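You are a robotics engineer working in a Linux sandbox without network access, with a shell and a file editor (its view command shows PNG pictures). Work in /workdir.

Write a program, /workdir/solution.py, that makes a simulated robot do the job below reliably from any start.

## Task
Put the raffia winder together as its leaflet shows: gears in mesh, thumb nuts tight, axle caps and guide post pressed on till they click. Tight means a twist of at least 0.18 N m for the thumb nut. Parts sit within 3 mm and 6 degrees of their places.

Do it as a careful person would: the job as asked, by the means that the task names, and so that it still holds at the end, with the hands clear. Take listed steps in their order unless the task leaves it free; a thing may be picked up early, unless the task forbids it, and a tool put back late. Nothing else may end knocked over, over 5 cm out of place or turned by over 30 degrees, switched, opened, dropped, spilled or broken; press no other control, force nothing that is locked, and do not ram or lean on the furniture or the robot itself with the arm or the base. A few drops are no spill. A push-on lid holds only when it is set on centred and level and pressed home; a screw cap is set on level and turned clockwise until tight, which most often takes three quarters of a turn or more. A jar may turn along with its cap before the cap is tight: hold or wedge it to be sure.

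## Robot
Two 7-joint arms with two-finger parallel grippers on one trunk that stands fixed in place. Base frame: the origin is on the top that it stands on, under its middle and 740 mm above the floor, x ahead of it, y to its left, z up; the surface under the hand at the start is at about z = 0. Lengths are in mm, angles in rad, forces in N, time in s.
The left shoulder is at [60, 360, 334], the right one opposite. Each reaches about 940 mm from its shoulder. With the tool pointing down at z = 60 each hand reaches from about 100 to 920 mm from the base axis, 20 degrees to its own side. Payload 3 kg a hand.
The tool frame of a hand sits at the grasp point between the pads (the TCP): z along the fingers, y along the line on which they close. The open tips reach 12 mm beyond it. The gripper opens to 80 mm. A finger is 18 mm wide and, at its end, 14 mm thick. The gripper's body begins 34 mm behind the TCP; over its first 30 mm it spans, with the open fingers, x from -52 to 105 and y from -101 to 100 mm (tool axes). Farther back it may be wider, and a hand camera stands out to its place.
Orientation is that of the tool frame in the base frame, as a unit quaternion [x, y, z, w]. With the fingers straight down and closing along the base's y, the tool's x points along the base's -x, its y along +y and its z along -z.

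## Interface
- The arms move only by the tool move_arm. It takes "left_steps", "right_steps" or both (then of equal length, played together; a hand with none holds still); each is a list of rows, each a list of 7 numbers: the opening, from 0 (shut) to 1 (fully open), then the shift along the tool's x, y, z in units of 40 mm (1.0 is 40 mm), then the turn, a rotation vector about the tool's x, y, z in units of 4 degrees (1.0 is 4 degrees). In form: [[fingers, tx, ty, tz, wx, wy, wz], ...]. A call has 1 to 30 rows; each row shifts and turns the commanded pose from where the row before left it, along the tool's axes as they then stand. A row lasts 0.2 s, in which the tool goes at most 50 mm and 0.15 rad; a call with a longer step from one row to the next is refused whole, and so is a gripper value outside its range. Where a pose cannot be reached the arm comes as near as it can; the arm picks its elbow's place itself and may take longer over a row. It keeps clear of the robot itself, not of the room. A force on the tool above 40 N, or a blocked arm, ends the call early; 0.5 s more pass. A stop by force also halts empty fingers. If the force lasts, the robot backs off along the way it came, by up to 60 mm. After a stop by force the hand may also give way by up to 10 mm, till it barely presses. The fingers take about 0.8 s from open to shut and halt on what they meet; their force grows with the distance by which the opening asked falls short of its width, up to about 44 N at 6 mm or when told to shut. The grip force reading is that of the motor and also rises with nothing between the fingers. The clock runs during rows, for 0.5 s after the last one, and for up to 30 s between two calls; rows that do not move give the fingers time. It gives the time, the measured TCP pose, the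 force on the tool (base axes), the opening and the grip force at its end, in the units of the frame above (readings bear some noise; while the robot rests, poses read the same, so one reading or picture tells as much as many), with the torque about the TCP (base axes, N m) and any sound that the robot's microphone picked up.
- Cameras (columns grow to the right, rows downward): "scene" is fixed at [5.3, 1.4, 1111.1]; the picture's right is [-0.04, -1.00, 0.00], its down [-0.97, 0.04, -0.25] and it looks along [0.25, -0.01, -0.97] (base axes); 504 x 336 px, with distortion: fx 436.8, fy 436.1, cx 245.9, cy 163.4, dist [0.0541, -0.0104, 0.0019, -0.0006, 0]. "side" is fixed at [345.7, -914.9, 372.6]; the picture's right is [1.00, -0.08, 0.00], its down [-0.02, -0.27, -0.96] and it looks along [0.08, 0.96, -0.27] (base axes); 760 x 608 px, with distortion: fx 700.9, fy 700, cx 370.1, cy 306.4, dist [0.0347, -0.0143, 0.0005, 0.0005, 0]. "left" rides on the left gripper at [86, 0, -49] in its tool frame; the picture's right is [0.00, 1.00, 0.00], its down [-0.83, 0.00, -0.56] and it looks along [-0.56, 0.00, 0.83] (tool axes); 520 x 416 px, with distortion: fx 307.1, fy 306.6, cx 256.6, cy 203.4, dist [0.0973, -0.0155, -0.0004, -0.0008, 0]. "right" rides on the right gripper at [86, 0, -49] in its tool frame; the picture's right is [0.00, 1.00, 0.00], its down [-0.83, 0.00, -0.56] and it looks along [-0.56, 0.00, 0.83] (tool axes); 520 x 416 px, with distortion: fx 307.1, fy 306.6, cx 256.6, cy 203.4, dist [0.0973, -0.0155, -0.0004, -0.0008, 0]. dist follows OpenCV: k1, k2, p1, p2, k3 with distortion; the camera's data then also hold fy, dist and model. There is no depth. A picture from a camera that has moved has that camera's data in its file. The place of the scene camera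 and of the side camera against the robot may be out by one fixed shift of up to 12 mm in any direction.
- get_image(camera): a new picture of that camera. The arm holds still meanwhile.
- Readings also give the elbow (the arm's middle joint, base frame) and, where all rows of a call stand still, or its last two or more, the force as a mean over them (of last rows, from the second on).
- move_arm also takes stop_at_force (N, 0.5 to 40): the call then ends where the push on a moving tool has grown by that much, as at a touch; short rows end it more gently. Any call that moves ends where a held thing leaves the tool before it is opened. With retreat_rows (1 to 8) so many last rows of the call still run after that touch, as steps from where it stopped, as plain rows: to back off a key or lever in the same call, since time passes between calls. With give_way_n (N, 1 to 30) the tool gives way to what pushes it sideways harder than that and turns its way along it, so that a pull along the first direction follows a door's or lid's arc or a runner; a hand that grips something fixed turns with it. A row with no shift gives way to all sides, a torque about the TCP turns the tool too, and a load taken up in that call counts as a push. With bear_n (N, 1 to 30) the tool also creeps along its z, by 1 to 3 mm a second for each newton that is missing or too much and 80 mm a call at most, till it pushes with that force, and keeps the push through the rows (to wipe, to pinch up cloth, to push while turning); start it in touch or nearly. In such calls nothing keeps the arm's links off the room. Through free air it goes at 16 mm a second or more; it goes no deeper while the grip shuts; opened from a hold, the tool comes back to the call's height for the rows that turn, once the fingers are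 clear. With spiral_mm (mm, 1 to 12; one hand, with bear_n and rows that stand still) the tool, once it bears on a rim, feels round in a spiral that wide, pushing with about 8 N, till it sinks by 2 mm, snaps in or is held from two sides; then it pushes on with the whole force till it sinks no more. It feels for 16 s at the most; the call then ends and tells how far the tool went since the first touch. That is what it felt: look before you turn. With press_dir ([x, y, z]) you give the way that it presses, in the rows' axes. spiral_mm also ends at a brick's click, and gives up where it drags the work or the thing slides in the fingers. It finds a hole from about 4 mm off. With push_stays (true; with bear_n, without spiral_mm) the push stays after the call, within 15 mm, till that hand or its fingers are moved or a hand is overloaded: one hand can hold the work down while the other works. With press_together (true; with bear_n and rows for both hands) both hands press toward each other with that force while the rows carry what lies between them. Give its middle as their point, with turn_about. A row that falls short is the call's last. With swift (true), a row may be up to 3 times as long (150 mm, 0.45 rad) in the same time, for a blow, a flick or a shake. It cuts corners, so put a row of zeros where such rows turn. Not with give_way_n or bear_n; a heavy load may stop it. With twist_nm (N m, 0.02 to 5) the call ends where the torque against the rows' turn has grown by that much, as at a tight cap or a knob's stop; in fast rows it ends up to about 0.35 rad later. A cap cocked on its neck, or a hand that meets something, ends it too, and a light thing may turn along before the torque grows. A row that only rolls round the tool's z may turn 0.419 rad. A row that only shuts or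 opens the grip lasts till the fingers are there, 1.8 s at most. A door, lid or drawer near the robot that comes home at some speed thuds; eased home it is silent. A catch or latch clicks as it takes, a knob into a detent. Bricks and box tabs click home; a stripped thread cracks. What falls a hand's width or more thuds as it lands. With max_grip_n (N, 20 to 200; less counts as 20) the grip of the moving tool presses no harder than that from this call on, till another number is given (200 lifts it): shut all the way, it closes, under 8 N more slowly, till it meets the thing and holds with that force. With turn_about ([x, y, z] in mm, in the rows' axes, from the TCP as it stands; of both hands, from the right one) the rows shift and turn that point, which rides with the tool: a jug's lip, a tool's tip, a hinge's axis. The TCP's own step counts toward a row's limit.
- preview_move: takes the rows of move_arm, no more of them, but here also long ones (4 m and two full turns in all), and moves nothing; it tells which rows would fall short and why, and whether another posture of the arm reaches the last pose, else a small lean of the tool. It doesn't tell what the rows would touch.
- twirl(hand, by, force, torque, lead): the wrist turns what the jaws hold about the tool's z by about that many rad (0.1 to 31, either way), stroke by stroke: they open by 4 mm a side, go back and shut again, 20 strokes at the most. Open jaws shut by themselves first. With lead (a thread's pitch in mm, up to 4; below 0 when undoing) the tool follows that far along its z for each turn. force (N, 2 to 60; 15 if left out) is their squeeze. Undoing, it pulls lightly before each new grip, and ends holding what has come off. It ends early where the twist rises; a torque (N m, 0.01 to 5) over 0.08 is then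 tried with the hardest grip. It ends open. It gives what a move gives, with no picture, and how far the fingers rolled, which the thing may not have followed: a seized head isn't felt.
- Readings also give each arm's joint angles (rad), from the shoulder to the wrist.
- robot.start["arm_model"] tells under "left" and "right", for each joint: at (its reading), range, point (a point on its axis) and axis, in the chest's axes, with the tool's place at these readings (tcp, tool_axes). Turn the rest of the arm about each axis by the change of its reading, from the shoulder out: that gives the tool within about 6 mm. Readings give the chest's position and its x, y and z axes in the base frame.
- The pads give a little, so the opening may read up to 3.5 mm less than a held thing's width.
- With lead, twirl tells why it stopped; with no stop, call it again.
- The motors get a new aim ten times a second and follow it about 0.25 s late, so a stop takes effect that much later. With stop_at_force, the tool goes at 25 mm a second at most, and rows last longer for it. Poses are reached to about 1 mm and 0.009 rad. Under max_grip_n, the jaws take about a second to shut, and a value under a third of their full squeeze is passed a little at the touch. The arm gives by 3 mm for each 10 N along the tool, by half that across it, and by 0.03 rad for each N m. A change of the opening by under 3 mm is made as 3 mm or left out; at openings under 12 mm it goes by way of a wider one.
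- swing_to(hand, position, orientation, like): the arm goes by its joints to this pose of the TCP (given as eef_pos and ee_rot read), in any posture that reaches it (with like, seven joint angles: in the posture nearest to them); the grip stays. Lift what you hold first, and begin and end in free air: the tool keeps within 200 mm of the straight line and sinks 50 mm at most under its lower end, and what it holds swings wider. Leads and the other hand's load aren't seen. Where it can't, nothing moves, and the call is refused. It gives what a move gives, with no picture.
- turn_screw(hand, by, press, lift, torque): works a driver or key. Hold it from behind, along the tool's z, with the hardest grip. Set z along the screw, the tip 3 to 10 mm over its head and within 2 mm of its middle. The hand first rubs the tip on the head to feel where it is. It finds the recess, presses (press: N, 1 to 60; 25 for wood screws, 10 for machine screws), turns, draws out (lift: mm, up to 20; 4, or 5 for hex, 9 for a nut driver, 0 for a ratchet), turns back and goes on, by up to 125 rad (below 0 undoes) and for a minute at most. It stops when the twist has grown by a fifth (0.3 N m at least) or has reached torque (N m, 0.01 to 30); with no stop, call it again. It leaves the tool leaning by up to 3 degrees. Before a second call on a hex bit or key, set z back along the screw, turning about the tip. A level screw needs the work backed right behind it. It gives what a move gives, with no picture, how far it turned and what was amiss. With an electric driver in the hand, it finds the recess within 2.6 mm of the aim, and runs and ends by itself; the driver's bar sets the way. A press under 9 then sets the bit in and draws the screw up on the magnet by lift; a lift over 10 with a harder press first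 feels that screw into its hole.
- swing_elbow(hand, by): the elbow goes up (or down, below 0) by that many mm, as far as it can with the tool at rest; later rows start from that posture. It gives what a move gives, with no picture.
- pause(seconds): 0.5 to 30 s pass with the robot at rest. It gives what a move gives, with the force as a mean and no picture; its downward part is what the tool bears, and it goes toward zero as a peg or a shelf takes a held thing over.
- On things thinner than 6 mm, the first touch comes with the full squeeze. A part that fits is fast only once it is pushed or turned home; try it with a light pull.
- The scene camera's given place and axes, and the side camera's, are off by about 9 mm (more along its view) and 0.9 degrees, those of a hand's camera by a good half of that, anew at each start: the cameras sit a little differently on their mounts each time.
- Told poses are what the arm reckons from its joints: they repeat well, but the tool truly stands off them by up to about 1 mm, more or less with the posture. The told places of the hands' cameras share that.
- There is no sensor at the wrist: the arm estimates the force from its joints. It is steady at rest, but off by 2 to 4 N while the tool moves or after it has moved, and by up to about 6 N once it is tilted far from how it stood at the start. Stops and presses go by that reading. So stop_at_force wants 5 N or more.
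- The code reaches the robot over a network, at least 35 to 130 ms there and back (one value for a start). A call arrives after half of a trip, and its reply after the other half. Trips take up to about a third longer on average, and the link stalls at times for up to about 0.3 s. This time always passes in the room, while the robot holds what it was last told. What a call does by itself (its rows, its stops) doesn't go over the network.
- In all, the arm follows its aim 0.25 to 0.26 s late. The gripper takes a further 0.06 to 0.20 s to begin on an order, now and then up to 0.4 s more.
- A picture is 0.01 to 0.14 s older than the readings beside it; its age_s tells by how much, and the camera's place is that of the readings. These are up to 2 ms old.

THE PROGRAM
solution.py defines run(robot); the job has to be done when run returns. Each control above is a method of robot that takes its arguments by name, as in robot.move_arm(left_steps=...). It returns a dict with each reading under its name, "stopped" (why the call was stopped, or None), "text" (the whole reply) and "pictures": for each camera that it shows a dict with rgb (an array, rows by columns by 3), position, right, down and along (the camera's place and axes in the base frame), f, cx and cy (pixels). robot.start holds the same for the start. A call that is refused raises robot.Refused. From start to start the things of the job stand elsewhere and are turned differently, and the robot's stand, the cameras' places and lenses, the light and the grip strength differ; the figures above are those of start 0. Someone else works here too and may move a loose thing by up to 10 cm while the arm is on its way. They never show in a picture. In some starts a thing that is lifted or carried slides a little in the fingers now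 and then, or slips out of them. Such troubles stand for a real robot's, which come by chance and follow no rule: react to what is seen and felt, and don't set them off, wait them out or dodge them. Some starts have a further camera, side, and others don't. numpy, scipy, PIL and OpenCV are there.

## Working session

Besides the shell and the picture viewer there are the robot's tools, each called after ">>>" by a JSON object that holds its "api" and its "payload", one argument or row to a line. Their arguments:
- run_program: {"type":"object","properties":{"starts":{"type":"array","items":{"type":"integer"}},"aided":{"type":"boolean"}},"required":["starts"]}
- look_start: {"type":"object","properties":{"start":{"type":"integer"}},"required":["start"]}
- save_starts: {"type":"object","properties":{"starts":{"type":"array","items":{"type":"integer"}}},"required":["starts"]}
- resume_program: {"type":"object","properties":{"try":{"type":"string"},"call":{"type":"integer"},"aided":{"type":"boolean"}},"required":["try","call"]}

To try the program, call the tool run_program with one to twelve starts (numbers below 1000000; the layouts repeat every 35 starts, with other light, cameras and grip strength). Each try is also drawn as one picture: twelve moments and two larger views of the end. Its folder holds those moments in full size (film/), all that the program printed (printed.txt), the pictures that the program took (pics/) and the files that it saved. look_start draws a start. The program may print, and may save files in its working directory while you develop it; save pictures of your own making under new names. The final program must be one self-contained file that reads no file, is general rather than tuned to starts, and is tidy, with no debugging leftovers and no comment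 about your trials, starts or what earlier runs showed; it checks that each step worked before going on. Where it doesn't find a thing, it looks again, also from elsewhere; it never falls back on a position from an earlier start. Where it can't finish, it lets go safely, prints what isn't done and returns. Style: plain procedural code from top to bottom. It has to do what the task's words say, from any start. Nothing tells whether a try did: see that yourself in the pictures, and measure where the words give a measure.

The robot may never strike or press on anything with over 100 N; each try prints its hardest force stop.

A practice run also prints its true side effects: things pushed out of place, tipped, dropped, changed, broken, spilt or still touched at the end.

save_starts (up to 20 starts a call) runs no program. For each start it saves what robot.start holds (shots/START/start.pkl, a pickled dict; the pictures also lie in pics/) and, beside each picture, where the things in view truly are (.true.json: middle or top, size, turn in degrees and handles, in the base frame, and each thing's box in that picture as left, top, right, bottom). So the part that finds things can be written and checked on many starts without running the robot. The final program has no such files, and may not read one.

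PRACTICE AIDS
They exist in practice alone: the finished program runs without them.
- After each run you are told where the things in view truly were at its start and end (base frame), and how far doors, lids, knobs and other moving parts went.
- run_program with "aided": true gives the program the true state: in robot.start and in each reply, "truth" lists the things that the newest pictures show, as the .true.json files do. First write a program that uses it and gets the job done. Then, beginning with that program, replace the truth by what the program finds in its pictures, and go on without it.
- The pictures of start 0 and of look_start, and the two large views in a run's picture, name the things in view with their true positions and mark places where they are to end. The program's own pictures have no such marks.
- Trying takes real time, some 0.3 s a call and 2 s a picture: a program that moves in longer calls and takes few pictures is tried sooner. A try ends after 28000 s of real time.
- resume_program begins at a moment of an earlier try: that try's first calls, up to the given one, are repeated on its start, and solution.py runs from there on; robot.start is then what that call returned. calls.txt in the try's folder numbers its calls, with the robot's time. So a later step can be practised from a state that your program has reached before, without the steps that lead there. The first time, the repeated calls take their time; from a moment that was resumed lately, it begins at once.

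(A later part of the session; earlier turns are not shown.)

```bash
cd /workdir; ls; wc -l src/*; cat src/a_head.py src/d_motion.py
```

```text
__pycache__
ba0.py
ba1.py
cams.pkl
cams24.pkl
cmp.py
dev.py
ds.pkl
ds1.py
ds2.py
ds3.py
ds4.py
ds5.py
ds6.py
ds7.py
ds8.py
ds_39.pkl
ds_64.pkl
ed.py
evf.py
ex.py
ex2.py
extra.py
extra_drop.py
extra_lay.py
extra_long.py
extra_post.py
extra_post2.py
fing.pkl
fing.py
fing2.py
fix24.pkl
fv.py
gg.py
hard.py
kin.py
leaflets.pkl
lf.py
lib0.py
mech.py
mk.py
mk.sh
mont.py
nm.py
obs.py
pd.py
pd2.py
pd3.py
pics
pm.py
pr.sh
q.py
q2.py
reach.py
rs.py
runs
sh.py
shots
sim.py
solution.py
src
st.py
st0.py
st2.py
start0
t.py
t1.py
t2.py
tv.py
v
v1.py
v2.py
v3.py
v4.py
v5.py
vis0.py
vis1.py
   336 src/a_head.py
   251 src/b_vision.py
   258 src/c_detect.py
   298 src/d_motion.py
   147 src/e_map.py
   396 src/f_parts.py
   294 src/g_steps.py
  1980 total
"""Puts the raffia winder together in the order of its leaflet.

The base is found in the scene picture, and each hand camera is calibrated on it. The hand cameras
then find the loose parts by their outlines and colours. Every part is looked at again before it is
gripped, in the fingers before it is fitted, and in its place afterwards.

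Lengths are in mm and angles in degrees. A pose is a pair of a position and a rotation matrix. The
kit's frame lies on the table under the middle of the base, x toward the leaflet, y along the base.
"""
import functools
import itertools

import cv2
import numpy as np
from scipy.spatial.distance import cdist
from scipy.spatial.transform import Rotation

# ---------------------------------------------------------------------------------------- the kit

WOODEN_PIN, POST_HOLE, NEAR_STUD, TALL_AXLE, SHORT_AXLE, MEDIUM_AXLE, FAR_STUD = 148, 98, 52, -2, -41, -95, -158
PINS = {WOODEN_PIN: (5.4, 78), NEAR_STUD: (2.9, 63), TALL_AXLE: (4, 138), SHORT_AXLE: (4, 45),
        MEDIUM_AXLE: (4, 83), FAR_STUD: (2.9, 63)}  # place along the base: radius, top
GUARD_REST, POST_STAND, WALL = (115, 0, 12), (100, 190, 0), (390, 0, 0)
HOMES = {'guard': GUARD_REST, 'post': POST_STAND}
ROUND_THE_BASE = [(170, 340, 0), (-150, 370, 0), (-130, 130, 0), (-130, -130, 0), (-150, -370, 0), (170, -340, 0)]

# rounds: (x, y, bottom, top, radius); blocks: (bottom, top, half length, half width);
# rings: (x, y, z, radius), edges that hide nothing; sideways: rings that show only when the part lies;
# socket: (z, half side) of a square hole;
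# teeth: their number; period: the smallest turn after which the thing looks the same;
# hold: (width, height of the fingertips) for the grip; lies: the tilts at which it may rest after a fall.
SHAPES = {
    'base': dict(blocks=[(0, 18, 42, 185)], rounds=[(0, y, 18, top - 3, r) for y, (r, top) in PINS.items()],
                 rings=[(0, POST_HOLE, 18, 5)] + [(x, y, 18.3, 3.5) for x in (-32, 32) for y in (-176, 176)]),
    'wall': dict(blocks=[(0, 700, 1, 1000)]),
    'stand': dict(blocks=[(0, 16, 20, 20)]),
    'rest': dict(blocks=[(0, 12, 26, 5)]),
    'tie': dict(blocks=[(0, 4, 5, 75)]),
    'mast': dict(rounds=[(0, 0, 0, 85, 50)] + [(-0.2 * z, 0, 104 + z, 144 + z, 20) for z in range(0, 480, 40)],
                 blocks=[(84, 104, 76, 28)]),
    'pedestal': dict(rounds=[(0, 0, 0, 140, 72), (0, 0, 140, 640, 62), (-50, 0, 0, 90, 90)]),
    'guard': dict(blocks=[(0, 5, 22, 120)], period=360, hold=(44, 1),
                  rings=[(0, 105, 5, 3.2), (0, 51, 5, 11.5), (0, -42, 5, 11.5), (0, -105, 5, 3.2)]),
    'post': dict(rounds=[(0, 0, 18, 72, 7.9), (0, 0, 73, 76.3, 10.7), (0, 0, 90.5, 93.5, 11), (0, 0, 3, 18, 4.3)],
                 hold=(22, 76), lies=(87.2,)),
    'large gear': dict(teeth=20, rounds=[(0, 0, 9.4, 24.4, 10.3)], blocks=[(24.4, 37.8, 7.05, 7.05)],
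                       rings=[(0, 0, 39.7, 4.1), (0, 0, 0, 4.2)], period=90, hold=(20.6, 14), lies=(131, 180)),
    'middle gear': dict(teeth=16, rounds=[(0, 0, 9.4, 16.8, 10.4)], rings=[(0, 0, 16.8, 4.2), (0, 0, 0, 4.2)],
                        period=22.5, hold=(20.6, 10.9), lies=(180,)),
    'small gear': dict(teeth=10, rounds=[(0, 0, 9.4, 24.4, 10.3)], blocks=[(24.4, 37.8, 7.05, 7.05)],
                       rings=[(0, 0, 39.7, 4.1), (0, 0, 0, 4.2)], period=180, hold=(20.6, 14), lies=(109,)),
    'wheel': dict(rounds=[(0, 0, 0, 9.8, 35.9), (27.1, 0, 9.8, 38, 6.7)], socket=(9.8, 7.23),
                  period=360, hold=(72, 2), lies=(-153,)),
    'flange': dict(rounds=[(0, 0, 0, 4, 27.9), (0, 0, 4, 15.9, 10.8)], rings=[(0, 0, z, 4.35) for z in (0, 15.9)],
                   hold=(21.6, 6), lies=(180,)),
    'spool': dict(rounds=[(0, 0, 3.5, 46.3, 25.5)], rings=[(0, 0, 49.2, 22), (0, 0, 49.8, 7), (0, 0, 0, 7)],
                  sideways=[(0, 0, 0.6, 22)], hold=(51, 30), lies=(90,)),
    'reel': dict(rounds=[(0, 0, 0, 4.6, 28), (0, 0, 4.6, 50.2, 14)], rings=[(0, 0, 52.5, 12.2), (0, 0, 52.5, 4.3)],
                 hold=(28, 44), lies=(107, 180)),
    'core': dict(rounds=[(0, 0, 0, 47.5, 17.75)], rings=[(0, 0, z, 14.4) for z in (0, 47.5)], hold=(36, 38),
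                 lies=(90,)),
    'pillar': dict(rounds=[(0, 0, 0, 27.9, 8.9)], rings=[(0, 0, z, 3.35) for z in (0, 27.9)], hold=(18, 12),
                   lies=(90,)),
    'cap': dict(rounds=[(0, 0, 0, 15.7, 9.1)], rings=[(0, 0, 0, 4)], sideways=[(0, 0, 12, 9.1), (0, 0, 19, 4.5)],
                hold=(18.2, 2.5), lies=(90, 150, 180)),
    'bush': dict(rounds=[(0, 0, 0, 9.3, 9.3)], rings=[(0, 0, z, 4.25) for z in (0, 9.3)], hold=(18.6, 1.7),
                 lies=(90,)),
    'nut': dict(rounds=[(0, 0, 4, 13.6, 12.6), (0, 0, 0, 4, 6.8)], rings=[(0, 0, z, 3.1) for z in (0, 13.6)],
                hold=(25.5, 2), lies=(90, 180)),
}
LOOSE = {'large gear': 1, 'middle gear': 1, 'small gear': 1, 'wheel': 1, 'flange': 1, 'spool': 1, 'reel': 1,
         'core': 1, 'pillar': 2, 'cap': 2, 'bush': 3, 'nut': 2}
# Hue and least saturation against the table's colour; the grey parts have limits of lightness instead.
HUES = {'large gear': (-2, 0.3), 'cap': (-2, 0.3), 'flange': (-45, 0.3), 'post': (-50, 0.3), 'core': (-63, 0.08),
        'bush': (-78, 0.3), 'middle gear': (-85, 0.3), 'spool': (-119, 0.3), 'wheel': (-145, 0.3),
        'small gear': (122, 0.3)}
GREYS = {'pillar': (-3, -0.2), 'nut': (-0.7, 3), 'reel': (-0.6, 3)}
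SOFT, PRESSED, EITHER_WAY_UP = ('core', 'spool'), ('cap', 'post'), ('bush', 'pillar', 'core', 'spool')
FLAT_TOPS = {'base': 18, 'guard': 5, 'large gear': 9.4, 'wheel': 9.8}
POST_HEAD = 83
POST_HOLDS = (POST_HEAD, 11), (57, 7.9), (29, 7.9)  # where the fallen post can be held, and its radius there
# Points (along, aside) on and round the post's shaft, and on and round its head, with their colour and sign.
POST_MARKS = [(0, 1, [(5, 2), (13, 2), *itertools.product((22, 34, 46, 58, 68), (2, 6))]),
              (0, -1, [(5, 7), (13, 7), *itertools.product((22, 34, 46, 58, 68), [10])]),
              (1, 1, [(75, 2), (75, 8), (83, 3), (88, 3), (91, 2), (91, 8)]),
              (1, -1, [(69, 5), (75, 14), (83, 11), (91, 14), (99, 3), (99, 8)])]
TIGHT = 0.24  # N m, the twist that a thumb nut is given
DOUBTFUL, SURE = 0.4, 0.5  # scores of a sighting
CELL = 1.25  # of a map of the table
LEAFLET_SLOPE = np.array([0.48, 0, 0.877])

# -------------------------------------------------------------------------------------- the robot

HANDS = ('left', 'right')
SIDE = {'left': 1, 'right': -1}
SHOULDER = {hand: np.array([60, 360.0 * SIDE[hand], 334]) for hand in HANDS}
CAMERA_PLACE, CAMERA_LOOK = np.array([86, 0, -49.0]), np.array([-0.56, 0, 0.83])
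SPANS = 215, 705  # least and greatest distance of the wrist from the shoulder
WRIST_MIDDLE, WRIST_RANGE = -45, 150  # the left tool's yaw from its bearing; the right one is mirrored
UP = np.array([0, 0, 1.0])
TIPS = 12.3
PALM_ROOM = 28  # how far a pin may stand up between the fingers, from the TCP
ALL_TILTS = (-28, -15, 0, 12, 25, 35, 45, 53)
END_TILTS = (-28, -20, 0, 25, 45, 55, 62, 70)  # for leaving a fallen part
ONLY_SLID = 12  # a part that lies farther off the fingers' middle is not lifted
GOOD_PLAN = 6

# Boxes in the tool frame, (x from, x to, y from, y to, front end in z); all reach back to the wrist.
# The fingers' y counts from the pad's face.
FINGER_BOXES = np.array([[-9, 9, 0, 15, TIPS], [-10, 10, 8, 17, -3], [-10, 10, 8, 20, -6], [-11, 11, 8, 25, -11],
                         [-11, 11, 8, 30, -18]])
# The ends of the edges that a finger shows to the hand's camera.
FINGER_EDGES = [((8.3, 1.5, 10), (8.5, 13.3, 10.1)), ((8.8, 9.3, 9), (8.9, 9.3, -4.5)),
                ((8.8, 14.3, 7.5), (8.8, 14.3, -4.5)), ((7.5, 7.9, -5.9), (-7.5, 7.9, -5.9)),
                ((-8.7, 1, -5.4), (-8.7, 7.5, -5.5)), ((-8.7, 0, 0.5), (-8.7, 0, -4.5))]
BODY_BOXES = np.array([[-21, 21, -94, 94, -34], [-21, 21, -102, 102, -44], [-53, -21, -17, 17, -45],
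                       [21, 40, -6, 6, -83], [40, 56, -6, 6, -77], [56, 72, -6, 6, -70], [72, 108, -15, 15, -44],
                       [-26, 26, -102, 102, -90], [-45, 45, -45, 45, -100], [-70, 70, -70, 70, -125]], float)

state = {}


class Trouble(Exception):
    """A step cannot be finished."""


class Slip(Trouble):
    """A part has left the fingers."""


# --------------------------------------------------------------------------------------- geometry

def unit(v):
    return v / np.maximum(np.linalg.norm(v, axis=-1, keepdims=True), 1e-9)


def wrap(angle, period=360):
    return (angle + period / 2) % period - period / 2


def turn(x=0, y=0, z=0):
    """The rotation matrix of a rotation vector."""
    return cv2.Rodrigues(np.radians([x, y, z]).astype(float))[0]


def turn_vector(rotation):
    return np.degrees(Rotation.from_matrix(rotation).as_rotvec())


def yaw_of(rotation):
    return np.degrees(np.arctan2(rotation[1, 0] - rotation[0, 1], rotation[0, 0] + rotation[1, 1]))


def placed(pose, points):
    return np.asarray(points, float) @ pose[1].T + pose[0]


def local(pose, points):
    return (np.asarray(points, float) - pose[0]) @ pose[1]


def compose(outer, inner):
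    return placed(outer, inner[0]), outer[1] @ inner[1]


def inverse(pose):
    return -pose[0] @ pose[1], pose[1].T


def upright(position, yaw=0):
    return np.array(position, float), turn(z=yaw)


def shifted(pose, shift):
    return pose[0] + shift, pose[1]


def mesh(*axes):
    """All combinations of the values along the axes, one to a row."""
    return np.stack(np.meshgrid(*axes, indexing='ij'), -1).reshape(-1, len(axes)).astype(float)


def ring(x, y, z, radius, count=28):
    """Points on a level circle, and the directions of the circle there."""
    angles = (np.arange(count) + 0.5) * 2 * np.pi / count
    out = np.stack([np.cos(angles), np.sin(angles), 0 * angles], 1)
    return [x, y, z] + radius * out, np.cross(UP, out)


def line(start, end, count):
    start, end = np.array(start, float), np.array(end, float)
    share = (np.arange(count)[:, None] + 0.5) / count
    return start + share * (end - start), np.tile(unit(end - start), (count, 1))


def rectangle(z, half_x, half_y):
    corners = [(half_x, half_y, z), (-half_x, half_y, z), (-half_x, -half_y, z), (half_x, -half_y, z)]
    counts = [int(4 + half / 5) for half in (half_x, half_y, half_x, half_y)]
    return [line(corners[i], corners[(i + 1) % 4], counts[i]) for i in range(4)]


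def join(pieces):
    return np.vstack([piece[0] for piece in pieces]), np.vstack([piece[1] for piece in pieces])


def tooth_outline(teeth, z):
    pitch = 1.5 * teeth
    flank = [(pitch - 3.6, 2.3), (pitch, 2.2), (pitch + 2.7, 0.96)]
    tooth = [(r, -half / r) for r, half in flank] + [(r, half / r) for r, half in flank[::-1]]
    corners = np.array([[r * np.cos(a + k * 2 * np.pi / teeth), r * np.sin(a + k * 2 * np.pi / teeth), z]
                        for k in range(teeth) for r, a in tooth])
    following = np.roll(corners, -1, 0)
    return (corners + following) / 2, unit(following - corners)


def solids(kind, teeth_by=2.7):
    """The cylinders of a thing; a gear's disc reaches that far beyond its pitch circle."""
    shape = SHAPES[kind]
    disc = [(0, 0, 0, 9.4, 1.5 * shape['teeth'] + teeth_by)] if 'teeth' in shape else []
    return disc + shape.get('rounds', [])


@functools.cache
def radius_of(kind):
    return max([np.hypot(x, y) + r for x, y, _, _, r in solids(kind)]
               + [np.hypot(*block[2:]) for block in SHAPES[kind].get('blocks', [])])


@functools.cache
def height_of(kind):
    shape = SHAPES[kind]
    return max([solid[3] for solid in solids(kind)] + [block[1] for block in shape.get('blocks', [])]
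               + [mark[2] for mark in shape.get('rings', []) + shape.get('sideways', [])])


def middle_of(kind, pose):
    return placed(pose, [0, 0, height_of(kind) / 2])


def half_length(kind, pose):
    """The way from a part's middle to its end."""
    return pose[1][:, 1] * SHAPES[kind]['blocks'][0][3] if kind == 'guard' else pose[1][:, 2] * height_of(kind) / 2


def bottom_of(kind, pose):
    """The height of a part's lowest point."""
    up = pose[1][2]
    ends = [up @ [x, y, z] - r * np.hypot(*up[:2]) for x, y, *span, r in solids(kind) for z in span]
    ends += [up[2] * z - np.abs(up[:2]) @ block[2:] for block in SHAPES[kind].get('blocks', []) for z in block[:2]]
    return pose[0][2] + min(0, up[2] * height_of(kind), *ends)


def lean_of(kind, pose):
    """By how much a part would have to be turned to stand the right way up."""
    rise = abs(pose[1][2, 2]) if kind in EITHER_WAY_UP else pose[1][2, 2]
    return np.degrees(np.arccos(np.clip(rise, -1, 1)))


def resting(kind, place, axes):
    """The pose of a part that is turned so and lies on a level surface, its middle over the place."""
    pose = place - axes[:, 2] * height_of(kind) / 2, axes
    return shifted(pose, UP * (place[2] - bottom_of(kind, pose)))


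def beside(kind, pose, points):
    """How far the points lie beside a thing, seen from above."""
    if kind in ('base', 'guard'):
        beyond = np.abs(local(pose, points)[..., :2]) - SHAPES[kind]['blocks'][0][2:]
        return np.linalg.norm(np.maximum(beyond, 0), axis=-1)
    reach = np.hypot(radius_of(kind), np.hypot(*pose[1][2, :2]) * height_of(kind) / 2)
    return np.maximum(np.linalg.norm((points - middle_of(kind, pose))[..., :2], axis=-1) - reach, 0)


def behind_box(points, eye, low, high):
    """Which points a box hides from the eye."""
    ray = eye - points
    ray[np.abs(ray) < 1e-9] = 1e-9
    a, b = (low - points) / ray, (high - points) / ray
    return np.maximum(np.minimum(a, b).max(1), 0) < np.minimum(np.maximum(a, b).min(1), 1)


def behind_shape(kind, points, eye, grow=-0.3):
    """Which points a thing hides from the eye, all in the thing's own frame."""
    hidden = np.zeros(len(points), bool)
    ray = eye - points
    rise = np.where(np.abs(ray[:, 2]) < 1e-9, 1e-9, ray[:, 2])
    for x, y, bottom, top, radius in solids(kind, 2.7 if grow > 0 else -3.6):
        a, b = (bottom - grow - points[:, 2]) / rise, (top - 0.3 - points[:, 2]) / rise
        enter, leave = np.maximum(np.minimum(a, b), 0), np.minimum(np.maximum(a, b), 1)
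        out = points[:, :2] - [x, y]
        nearest = np.clip(-(out * ray[:, :2]).sum(1) / ((ray[:, :2] ** 2).sum(1) + 1e-9), enter, leave)
< truncated lines 378-411 >
... if 'socket' in shape:
        pieces += rectangle(*shape['socket'], shape['socket'][1])
    if 'teeth' in shape:
        for z, facing in ((9.4, eye[2] > 9.4), (0, eye[2] < 0)):
            points, directions = tooth_outline(shape['teeth'], z)
            shown = facing | ((np.cross(directions, UP) * unit((eye - points) * [1, 1, 0])).sum(1) > 0.6)
            pieces.append((points[shown], directions[shown]))
    points, directions = join(pieces)
    end_on = np.abs((directions * unit(eye - points))[:, :2].sum(1)) > 0.85
    shown = ~behind_shape(kind, points, eye) & ~end_on
    return points[shown], directions[shown]



# ------------------------------------------------------------------------------- room for the arm

def other_hand(hand):
    return HANDS[1 - HANDS.index(hand)]


def tool_axes(yaw, tilt=0, roll=0):
    """The fingers point down; a positive tilt lifts the camera, and a roll lifts one finger."""
    return turn(z=yaw) @ turn(x=roll) @ turn(y=tilt) * [-1, 1, -1]


def to_polar(hand, tool):
    """Bearing and distance from the shoulder, height, and the tool's yaw from that bearing, tilt and roll."""
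    out = tool[0] - SHOULDER[hand]
    bearing = np.degrees(np.arctan2(out[1], out[0]))
    yaw, roll, tilt = Rotation.from_matrix(tool[1] * [-1, 1, -1]).as_euler('ZXY', degrees=True)
    middle = WRIST_MIDDLE * SIDE[hand]
    return np.array([bearing, np.hypot(*out[:2]), tool[0][2], wrap(yaw - bearing - middle) + middle, tilt, roll])


def from_polar(hand, polar):
    bearing, distance, height, yaw, tilt, roll = polar
    return SHOULDER[hand] * [1, 1, 0] + turn(z=bearing) @ [distance, 0, height], tool_axes(bearing + yaw, tilt, roll)


def forearm(hand, tool):
    """Points from the wrist to the raised elbow, and the wrist's distance from the shoulder."""
    flange = placed(tool, [0, 0, -207])
    wrist = flange + 88 * tool[1] @ unit(local((flange, tool[1]), SHOULDER[hand]) * [1, 1, 0])
    span, along = np.linalg.norm(wrist - SHOULDER[hand]), unit(wrist - SHOULDER[hand])
    foot = (327 ** 2 - 393 ** 2 + span ** 2) / (2 * span)
    elbow = SHOULDER[hand] + foot * along + np.sqrt(max(327 ** 2 - foot ** 2, 0)) * unit(UP - along * along[2])
    return np.vstack([flange, wrist + np.outer([0, 0.2, 0.4, 0.7, 1], elbow - wrist)]), span


def exertion(hand, tool):
    """How much a pose takes of the arm's reach outward and inward, and of the forearm's turn; 1 is all."""
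    points, span = forearm(hand, tool)
    arm = turn(z=np.degrees(np.arctan2(*(points[1] - SHOULDER[hand])[1::-1])))
    (out, _, up), (ahead, aside, down) = (points[1] - points[-1]) @ arm, tool[1][:, 2] @ arm
    bend = np.arctan2(-down, ahead) - np.arctan2(-up, out) - 0.1
    return np.array([span / SPANS[1], SPANS[0] / span, np.arctan2(abs(aside), np.sin(min(bend, 1.5))) / 1.15])


def strain(hand, tool):
    """How awkward a pose is for the arm; infinite where it is out of reach."""
    yaw = to_polar(hand, tool)[3]
    hand_line = placed(tool, [[0, 0, 0], [0, 0, -207]])
    crowding = 235 / np.linalg.norm((hand_line - SHOULDER[other_hand(hand)])[:, :2], axis=1).min()
    hunch = 224 / np.linalg.norm((placed(tool, [0, 0, -125]) - SHOULDER[hand])[:2])
    limits = np.array([abs(yaw - WRIST_MIDDLE * SIDE[hand]) / WRIST_RANGE, crowding, hunch, *exertion(hand, tool)])
    return (yaw / 250) ** 2 + limits ** [8, 8, 40, 8, 16, 2] @ [1, 1, 4, 2, 3, 2] if limits.max() < 1 else np.inf


@functools.cache
def surface(kind):
    """Points spread over a thing, in its own frame."""
    if kind == 'wall':
        return mesh([0], range(-1000, 1001, 40), range(20, 701, 40))
    if kind == 'leaflet':
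        front = np.outer(np.linspace(0, 306, 30), LEAFLET_SLOPE)
        profile = np.vstack([front, line(front[-1], [215, 0, 0], 10)[0]])
        return (profile[:, None] + mesh([0], np.linspace(-209, 209, 31), [2])).reshape(-1, 3)
    points = []
    for x, y, bottom, top, radius in solids(kind):
        step = max(8, radius / 2.5)
        points += [ring(x, y, z, radius, int(8 + radius / 2))[0] for z in np.arange(top, bottom, -1.5 * step)]
        points += [ring(x, y, top, r, int(4 + r / 2))[0] for r in np.arange(radius - step, 0, -step)]
    points += [ring(*mark, 8)[0] for mark in SHAPES[kind].get('rings', [])]
    points += [[[0, y, top]] for y, (_, top) in PINS.items() if kind == 'base']
    for _, top, half_x, half_y in SHAPES[kind].get('blocks', []):
        points.append(mesh(*[np.linspace(-half, half, int(2 + half / 5)) for half in (half_x, half_y)], [top]))
    return np.vstack(points)


def cloud_of(things):
    """The points of all the things, and the number of the thing that each belongs to."""
    clouds = [placed(thing['pose'], surface(thing['kind'])) for thing in things]
    return np.vstack(clouds), np.repeat(np.arange(len(clouds)), [len(cloud) for cloud in clouds])


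def box_gaps(points, boxes):
    """How far each point lies from the nearest of the boxes."""
    x, y, z = points.T[..., None]
    beyond = np.array([np.maximum(boxes[:, 0] - x, x - boxes[:, 1]), np.maximum(boxes[:, 2] - y, y - boxes[:, 3]),
                       np.maximum(z - boxes[:, 4], -200 - z)])
    return np.sqrt((np.maximum(beyond, 0) ** 2).sum(0).min(1))


def hand_boxes(opening):
    fingers = FINGER_BOXES + np.array([0, 0, 1, 1, 0]) * opening / 2
    return np.vstack([BODY_BOXES, fingers, fingers[:, [0, 1, 3, 2, 4]] * [1, 1, -1, -1, 1]])


def lowest_corner(tool, boxes):
    return placed(tool, np.stack([boxes[:, [i, j, 4]] for i in (0, 1) for j in (2, 3)]))[..., 2].min()


def gaps(hand, tool, opening, cloud, below=1, load=None):
    """How far the arm and its load stay from each thing, and last from the table.

    Whatever lies more than `below` under the fingertips and the load doesn't count.
    """
    (points, owners), boxes = cloud, hand_boxes(opening)
    carried = load and compose(tool, load['grip'])
    bottom = bottom_of(load['kind'], carried) if load else np.inf
    lowest = min(lowest_corner(tool, boxes), bottom)
    near = (points[:, 2] > lowest - below) & (np.abs(points - placed(tool, [0, 0, -90])).max(1) < 190)
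    found = box_gaps(local(tool, points[near]), boxes)
    if load:
        under = np.maximum(bottom - points[near, 2], 0)
        found = np.minimum(found, np.hypot(beside(load['kind'], carried, points[near]), under))
    result = np.full(owners[-1] + 2, 99.0)
    np.minimum.at(result, owners[near], found)
    high = (points[:, 2] > 110) & (np.abs(points[:, :2] - SHOULDER[hand][:2]).max(1) > 80)
    np.minimum.at(result, owners[high], cdist(points[high], forearm(hand, tool)[0]).min(1) - 68)
    result[-1] = lowest_corner(tool, BODY_BOXES)
    return result


def pose_cost(hand, tool, opening, cloud):
    """How awkward and how cramped a pose is; infinite where it won't do."""
    cost = strain(hand, tool)
    if cost == np.inf:
        return cost
    room = gaps(hand, tool, opening, cloud)
    return cost + (30 / room ** 2).sum() if room.min() > 0.5 else np.inf


def leg_between(hand, first, last):
    """Closely spaced poses on an arc round the shoulder."""
    bearing, outward, rise, yaw, tilt, roll = last - first
    length = np.linalg.norm([np.radians(bearing) * max(first[1], last[1]), outward, rise])
    count = int(np.ceil(max(length / 23, np.linalg.norm([bearing + yaw, tilt, roll]) / 4) - 0.02))
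    return [from_polar(hand, first + (last - first) * (i + 1) / count) for i in range(count)]


def route(hand, start, goal, lean, height, near):
    """The legs of a way up to a height, across, perhaps nearer to the shoulder, and down.

    The way up and down leans with the tool and toward the shoulder by the two shares of lean.
    On the nearest way across, which passes the mast, the tool hangs straight.
    """
    ends = []
    for end in (start, goal):
        way = (1 - lean[0]) * UP - lean[0] * end[1][:, 2] + lean[1] * unit((SHOULDER[hand] - end[0]) * [1, 1, 0])
        ends.append(to_polar(hand, shifted(end, way * (height - end[0][2]) / way[2])))
    detour = [np.array([end[0], near, height, *end[3:] * (near > 300)]) for end in ends if near]
    corners = [to_polar(hand, start), ends[0], *detour, ends[1], to_polar(hand, goal)]
    return [leg_between(hand, a, b) for a, b in zip(corners, corners[1:])]


def routes(hand, start, goal, opening, cloud, load):
    """Clear ways from one pose to another: the lowest one for each lean, with ever less room round them."""
    hanging = start[0][2] - bottom_of(load['kind'], compose(start, load['grip'])) if load else 0
    floor = 65 + max(TIPS + 5, hanging)
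    heights = sorted({max(height, floor, start[0][2], goal[0][2]) for height in (0, 130, 170, 210, 260, 320, 400)})
    for margin, lean in itertools.product((15, 4, 2), ((0, 0), (0.7, 0), (0, 0.5), (0, -0.5))):
        for height, near in itertools.product(heights, (None, 430, 340, 260)):
            legs = route(hand, start, goal, lean, height, near)
            checks = [(pose, margin if 0 < i < len(legs) - 1 else 2) for i, leg in enumerate(legs) for pose in leg]
            if all((exertion(hand, pose) < [1.01, 1.03, 1.1]).all() for pose, _ in checks) and all(
                    gaps(hand, pose, opening, cloud, room, load).min() > room for pose, room in checks):
                yield [pose for leg in legs for pose in leg[::-2][::-1] + leg[-1:]] + [goal]
                break


# ----------------------------------------------------------------------------------------- moving

def call(control, **arguments):
    """Calls one of the robot's controls and keeps the readings."""
    reply = getattr(state['robot'], control)(**arguments)
    state['reading'] = {**state['reading'], **reply}
    state['clicked'] |= any(sound in str(reply.get('heard')) for sound in ('snap', 'click'))
    return reply


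def tool_pose(hand):
    reading = state['reading']
    return np.array(reading[hand + '_eef_pos'], float), Rotation.from_quat(reading[hand + '_ee_rot']).as_matrix()


def grip_width(hand):
    return state['reading'][hand + '_grip_width']


def all_things(*without):
    return [thing for thing in state['fixed'] + state['fitted'] + state['loose']
            if not any(thing is other for other in without)]


def rows_along(hand, poses, step):
    """The rows that lead from the tool's pose through the poses, at most `step` long each."""
    rows, start = [], tool_pose(hand)
    for end in poses:
        shift, spin = end[0] - start[0], turn_vector(start[1].T @ end[1])
        count = int(max(np.linalg.norm(shift), np.linalg.norm(spin) / 0.175) / step) + 1
        for i in range(count):
            axes = start[1] @ turn(*spin * i / count)
            rows.append([state['opening'][hand] / 80, *(shift @ axes / count / 40), *(spin / count / 4)])
        start = end
    return np.array(rows).tolist()


def move(hand, poses, step=48, rest=0, **options):
    """Moves the tool through the poses and rests for some rows; gives the last reply."""
    rows = rows_along(hand, poses, step) + [[state['opening'][hand] / 80, 0, 0, 0, 0, 0, 0]] * rest
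    for first in range(0, len(rows), 30):
        reply = call('move_arm', **{hand + '_steps': rows[first:first + 30]}, **options)
        if reply['stopped']:
            break
    load = state['load'][hand]
    if load and (grip_width(hand) < load['width'] / 2 or 'left the tool' in str(reply['stopped'])):
        state['load'][hand] = None
        note_fall(load['kind'], tool_pose(hand)[0])
        raise Slip(f'the {load["kind"]} slipped from the fingers')
    return reply


def note_fall(kind, place):
    """Notes that a part lies near a place in an unknown attitude, and is to be looked for next."""
    state['last seen'][kind] = place * [1, 1, 0]
    state['fallen'].add(kind)
    state['to find'].add(kind)


def set_opening(hand, opening, **options):
    state['opening'][hand] = opening
    move(hand, [], rest=1, **options)


def travel(hand, goal, opening=None):
    """Takes the tool to a pose in free air by a clear way; tells whether it got there."""
    width = max(grip_width(hand), opening or 0)
    ways = routes(hand, tool_pose(hand), goal, width, cloud_of(all_things()), state['load'][hand])
    for poses in itertools.islice(ways, 6):
        outline_rows = rows_along(hand, poses[::-1 - len(poses) // 26][::-1], 1000)
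        if 'every row is in reach' in call('preview_move', **{hand + '_steps': outline_rows})['text']:
            state['opening'][hand] = state['opening'][hand] if opening is None else opening
            state['parked'][hand] = False
            if move(hand, poses, rest=1)['stopped']:
                raise Trouble(f'the {hand} arm was stopped on its way')
            if np.linalg.norm(forearm(hand, goal)[0][-1] - state['reading'][hand + '_elbow']) > 90:
                call('swing_elbow', hand=hand, by=300)
            return np.linalg.norm(tool_pose(hand)[0] - goal[0]) < 5
    return False


def settle(hand, goal):
    """Takes out what is left between the tool's pose and the goal."""
    for _ in range(2):
        position, axes = tool_pose(hand)
        if np.linalg.norm((goal[0] - position)[:2]) > 0.8 or np.linalg.norm(turn_vector(axes.T @ goal[1])) > 0.4:
            move(hand, [goal], step=15, rest=1)


def park(hand, busy=None):
    """Takes an arm well clear of the work and of the place where the other one is to be busy."""
    def clear(tool):
        return busy is None or np.linalg.norm((tool[0] - busy)[:2]) > 270

    if state['parked'][hand] and clear(tool_pose(hand)):
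        return
    goals = [from_polar(hand, [SIDE[hand] * bearing, distance, height, 0, 0, 0])
             for bearing in (55, 35, 15, -5, -25, -135) for distance, height in ((400, 330), (340, 420), (270, 330))]
    for goal in sorted(goals, key=clear, reverse=True):
        if gaps(hand, goal, 80, cloud_of(all_things())).min() > 45 and travel(hand, goal):
            state['parked'][hand] = True
            return
    raise Trouble(f'the {hand} arm finds no way out')


def look(hand):
    """A new view from a hand's camera."""
    view = make_view(call('get_image', camera=hand)['pictures'][hand], opening=grip_width(hand))
    view.update(hand=hand, tool=compose(view['told'], inverse(state['mount'][hand])))
    return corrected(view, state['fix'][hand])


def viewpoint(target, distance, yaw, tilt=0):
    """The tool pose from which the hand's camera has the target in the middle of its picture."""
    axes = tool_axes(yaw, tilt)
    return target - axes @ (CAMERA_PLACE + distance * CAMERA_LOOK), axes


def look_from(hand, poses):
    """A view from the first of the poses that the hand gets to, or None."""
    cloud = cloud_of(all_things())
    for pose in poses:
        if strain(hand, pose) < np.inf and gaps(hand, pose, 80, cloud, 15).min() > 15:
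            park(other_hand(hand), pose[0])
            if travel(hand, pose):
                if state['opening'][hand] < 80:
                    set_opening(hand, 80)
                return look(hand)
    return None
```

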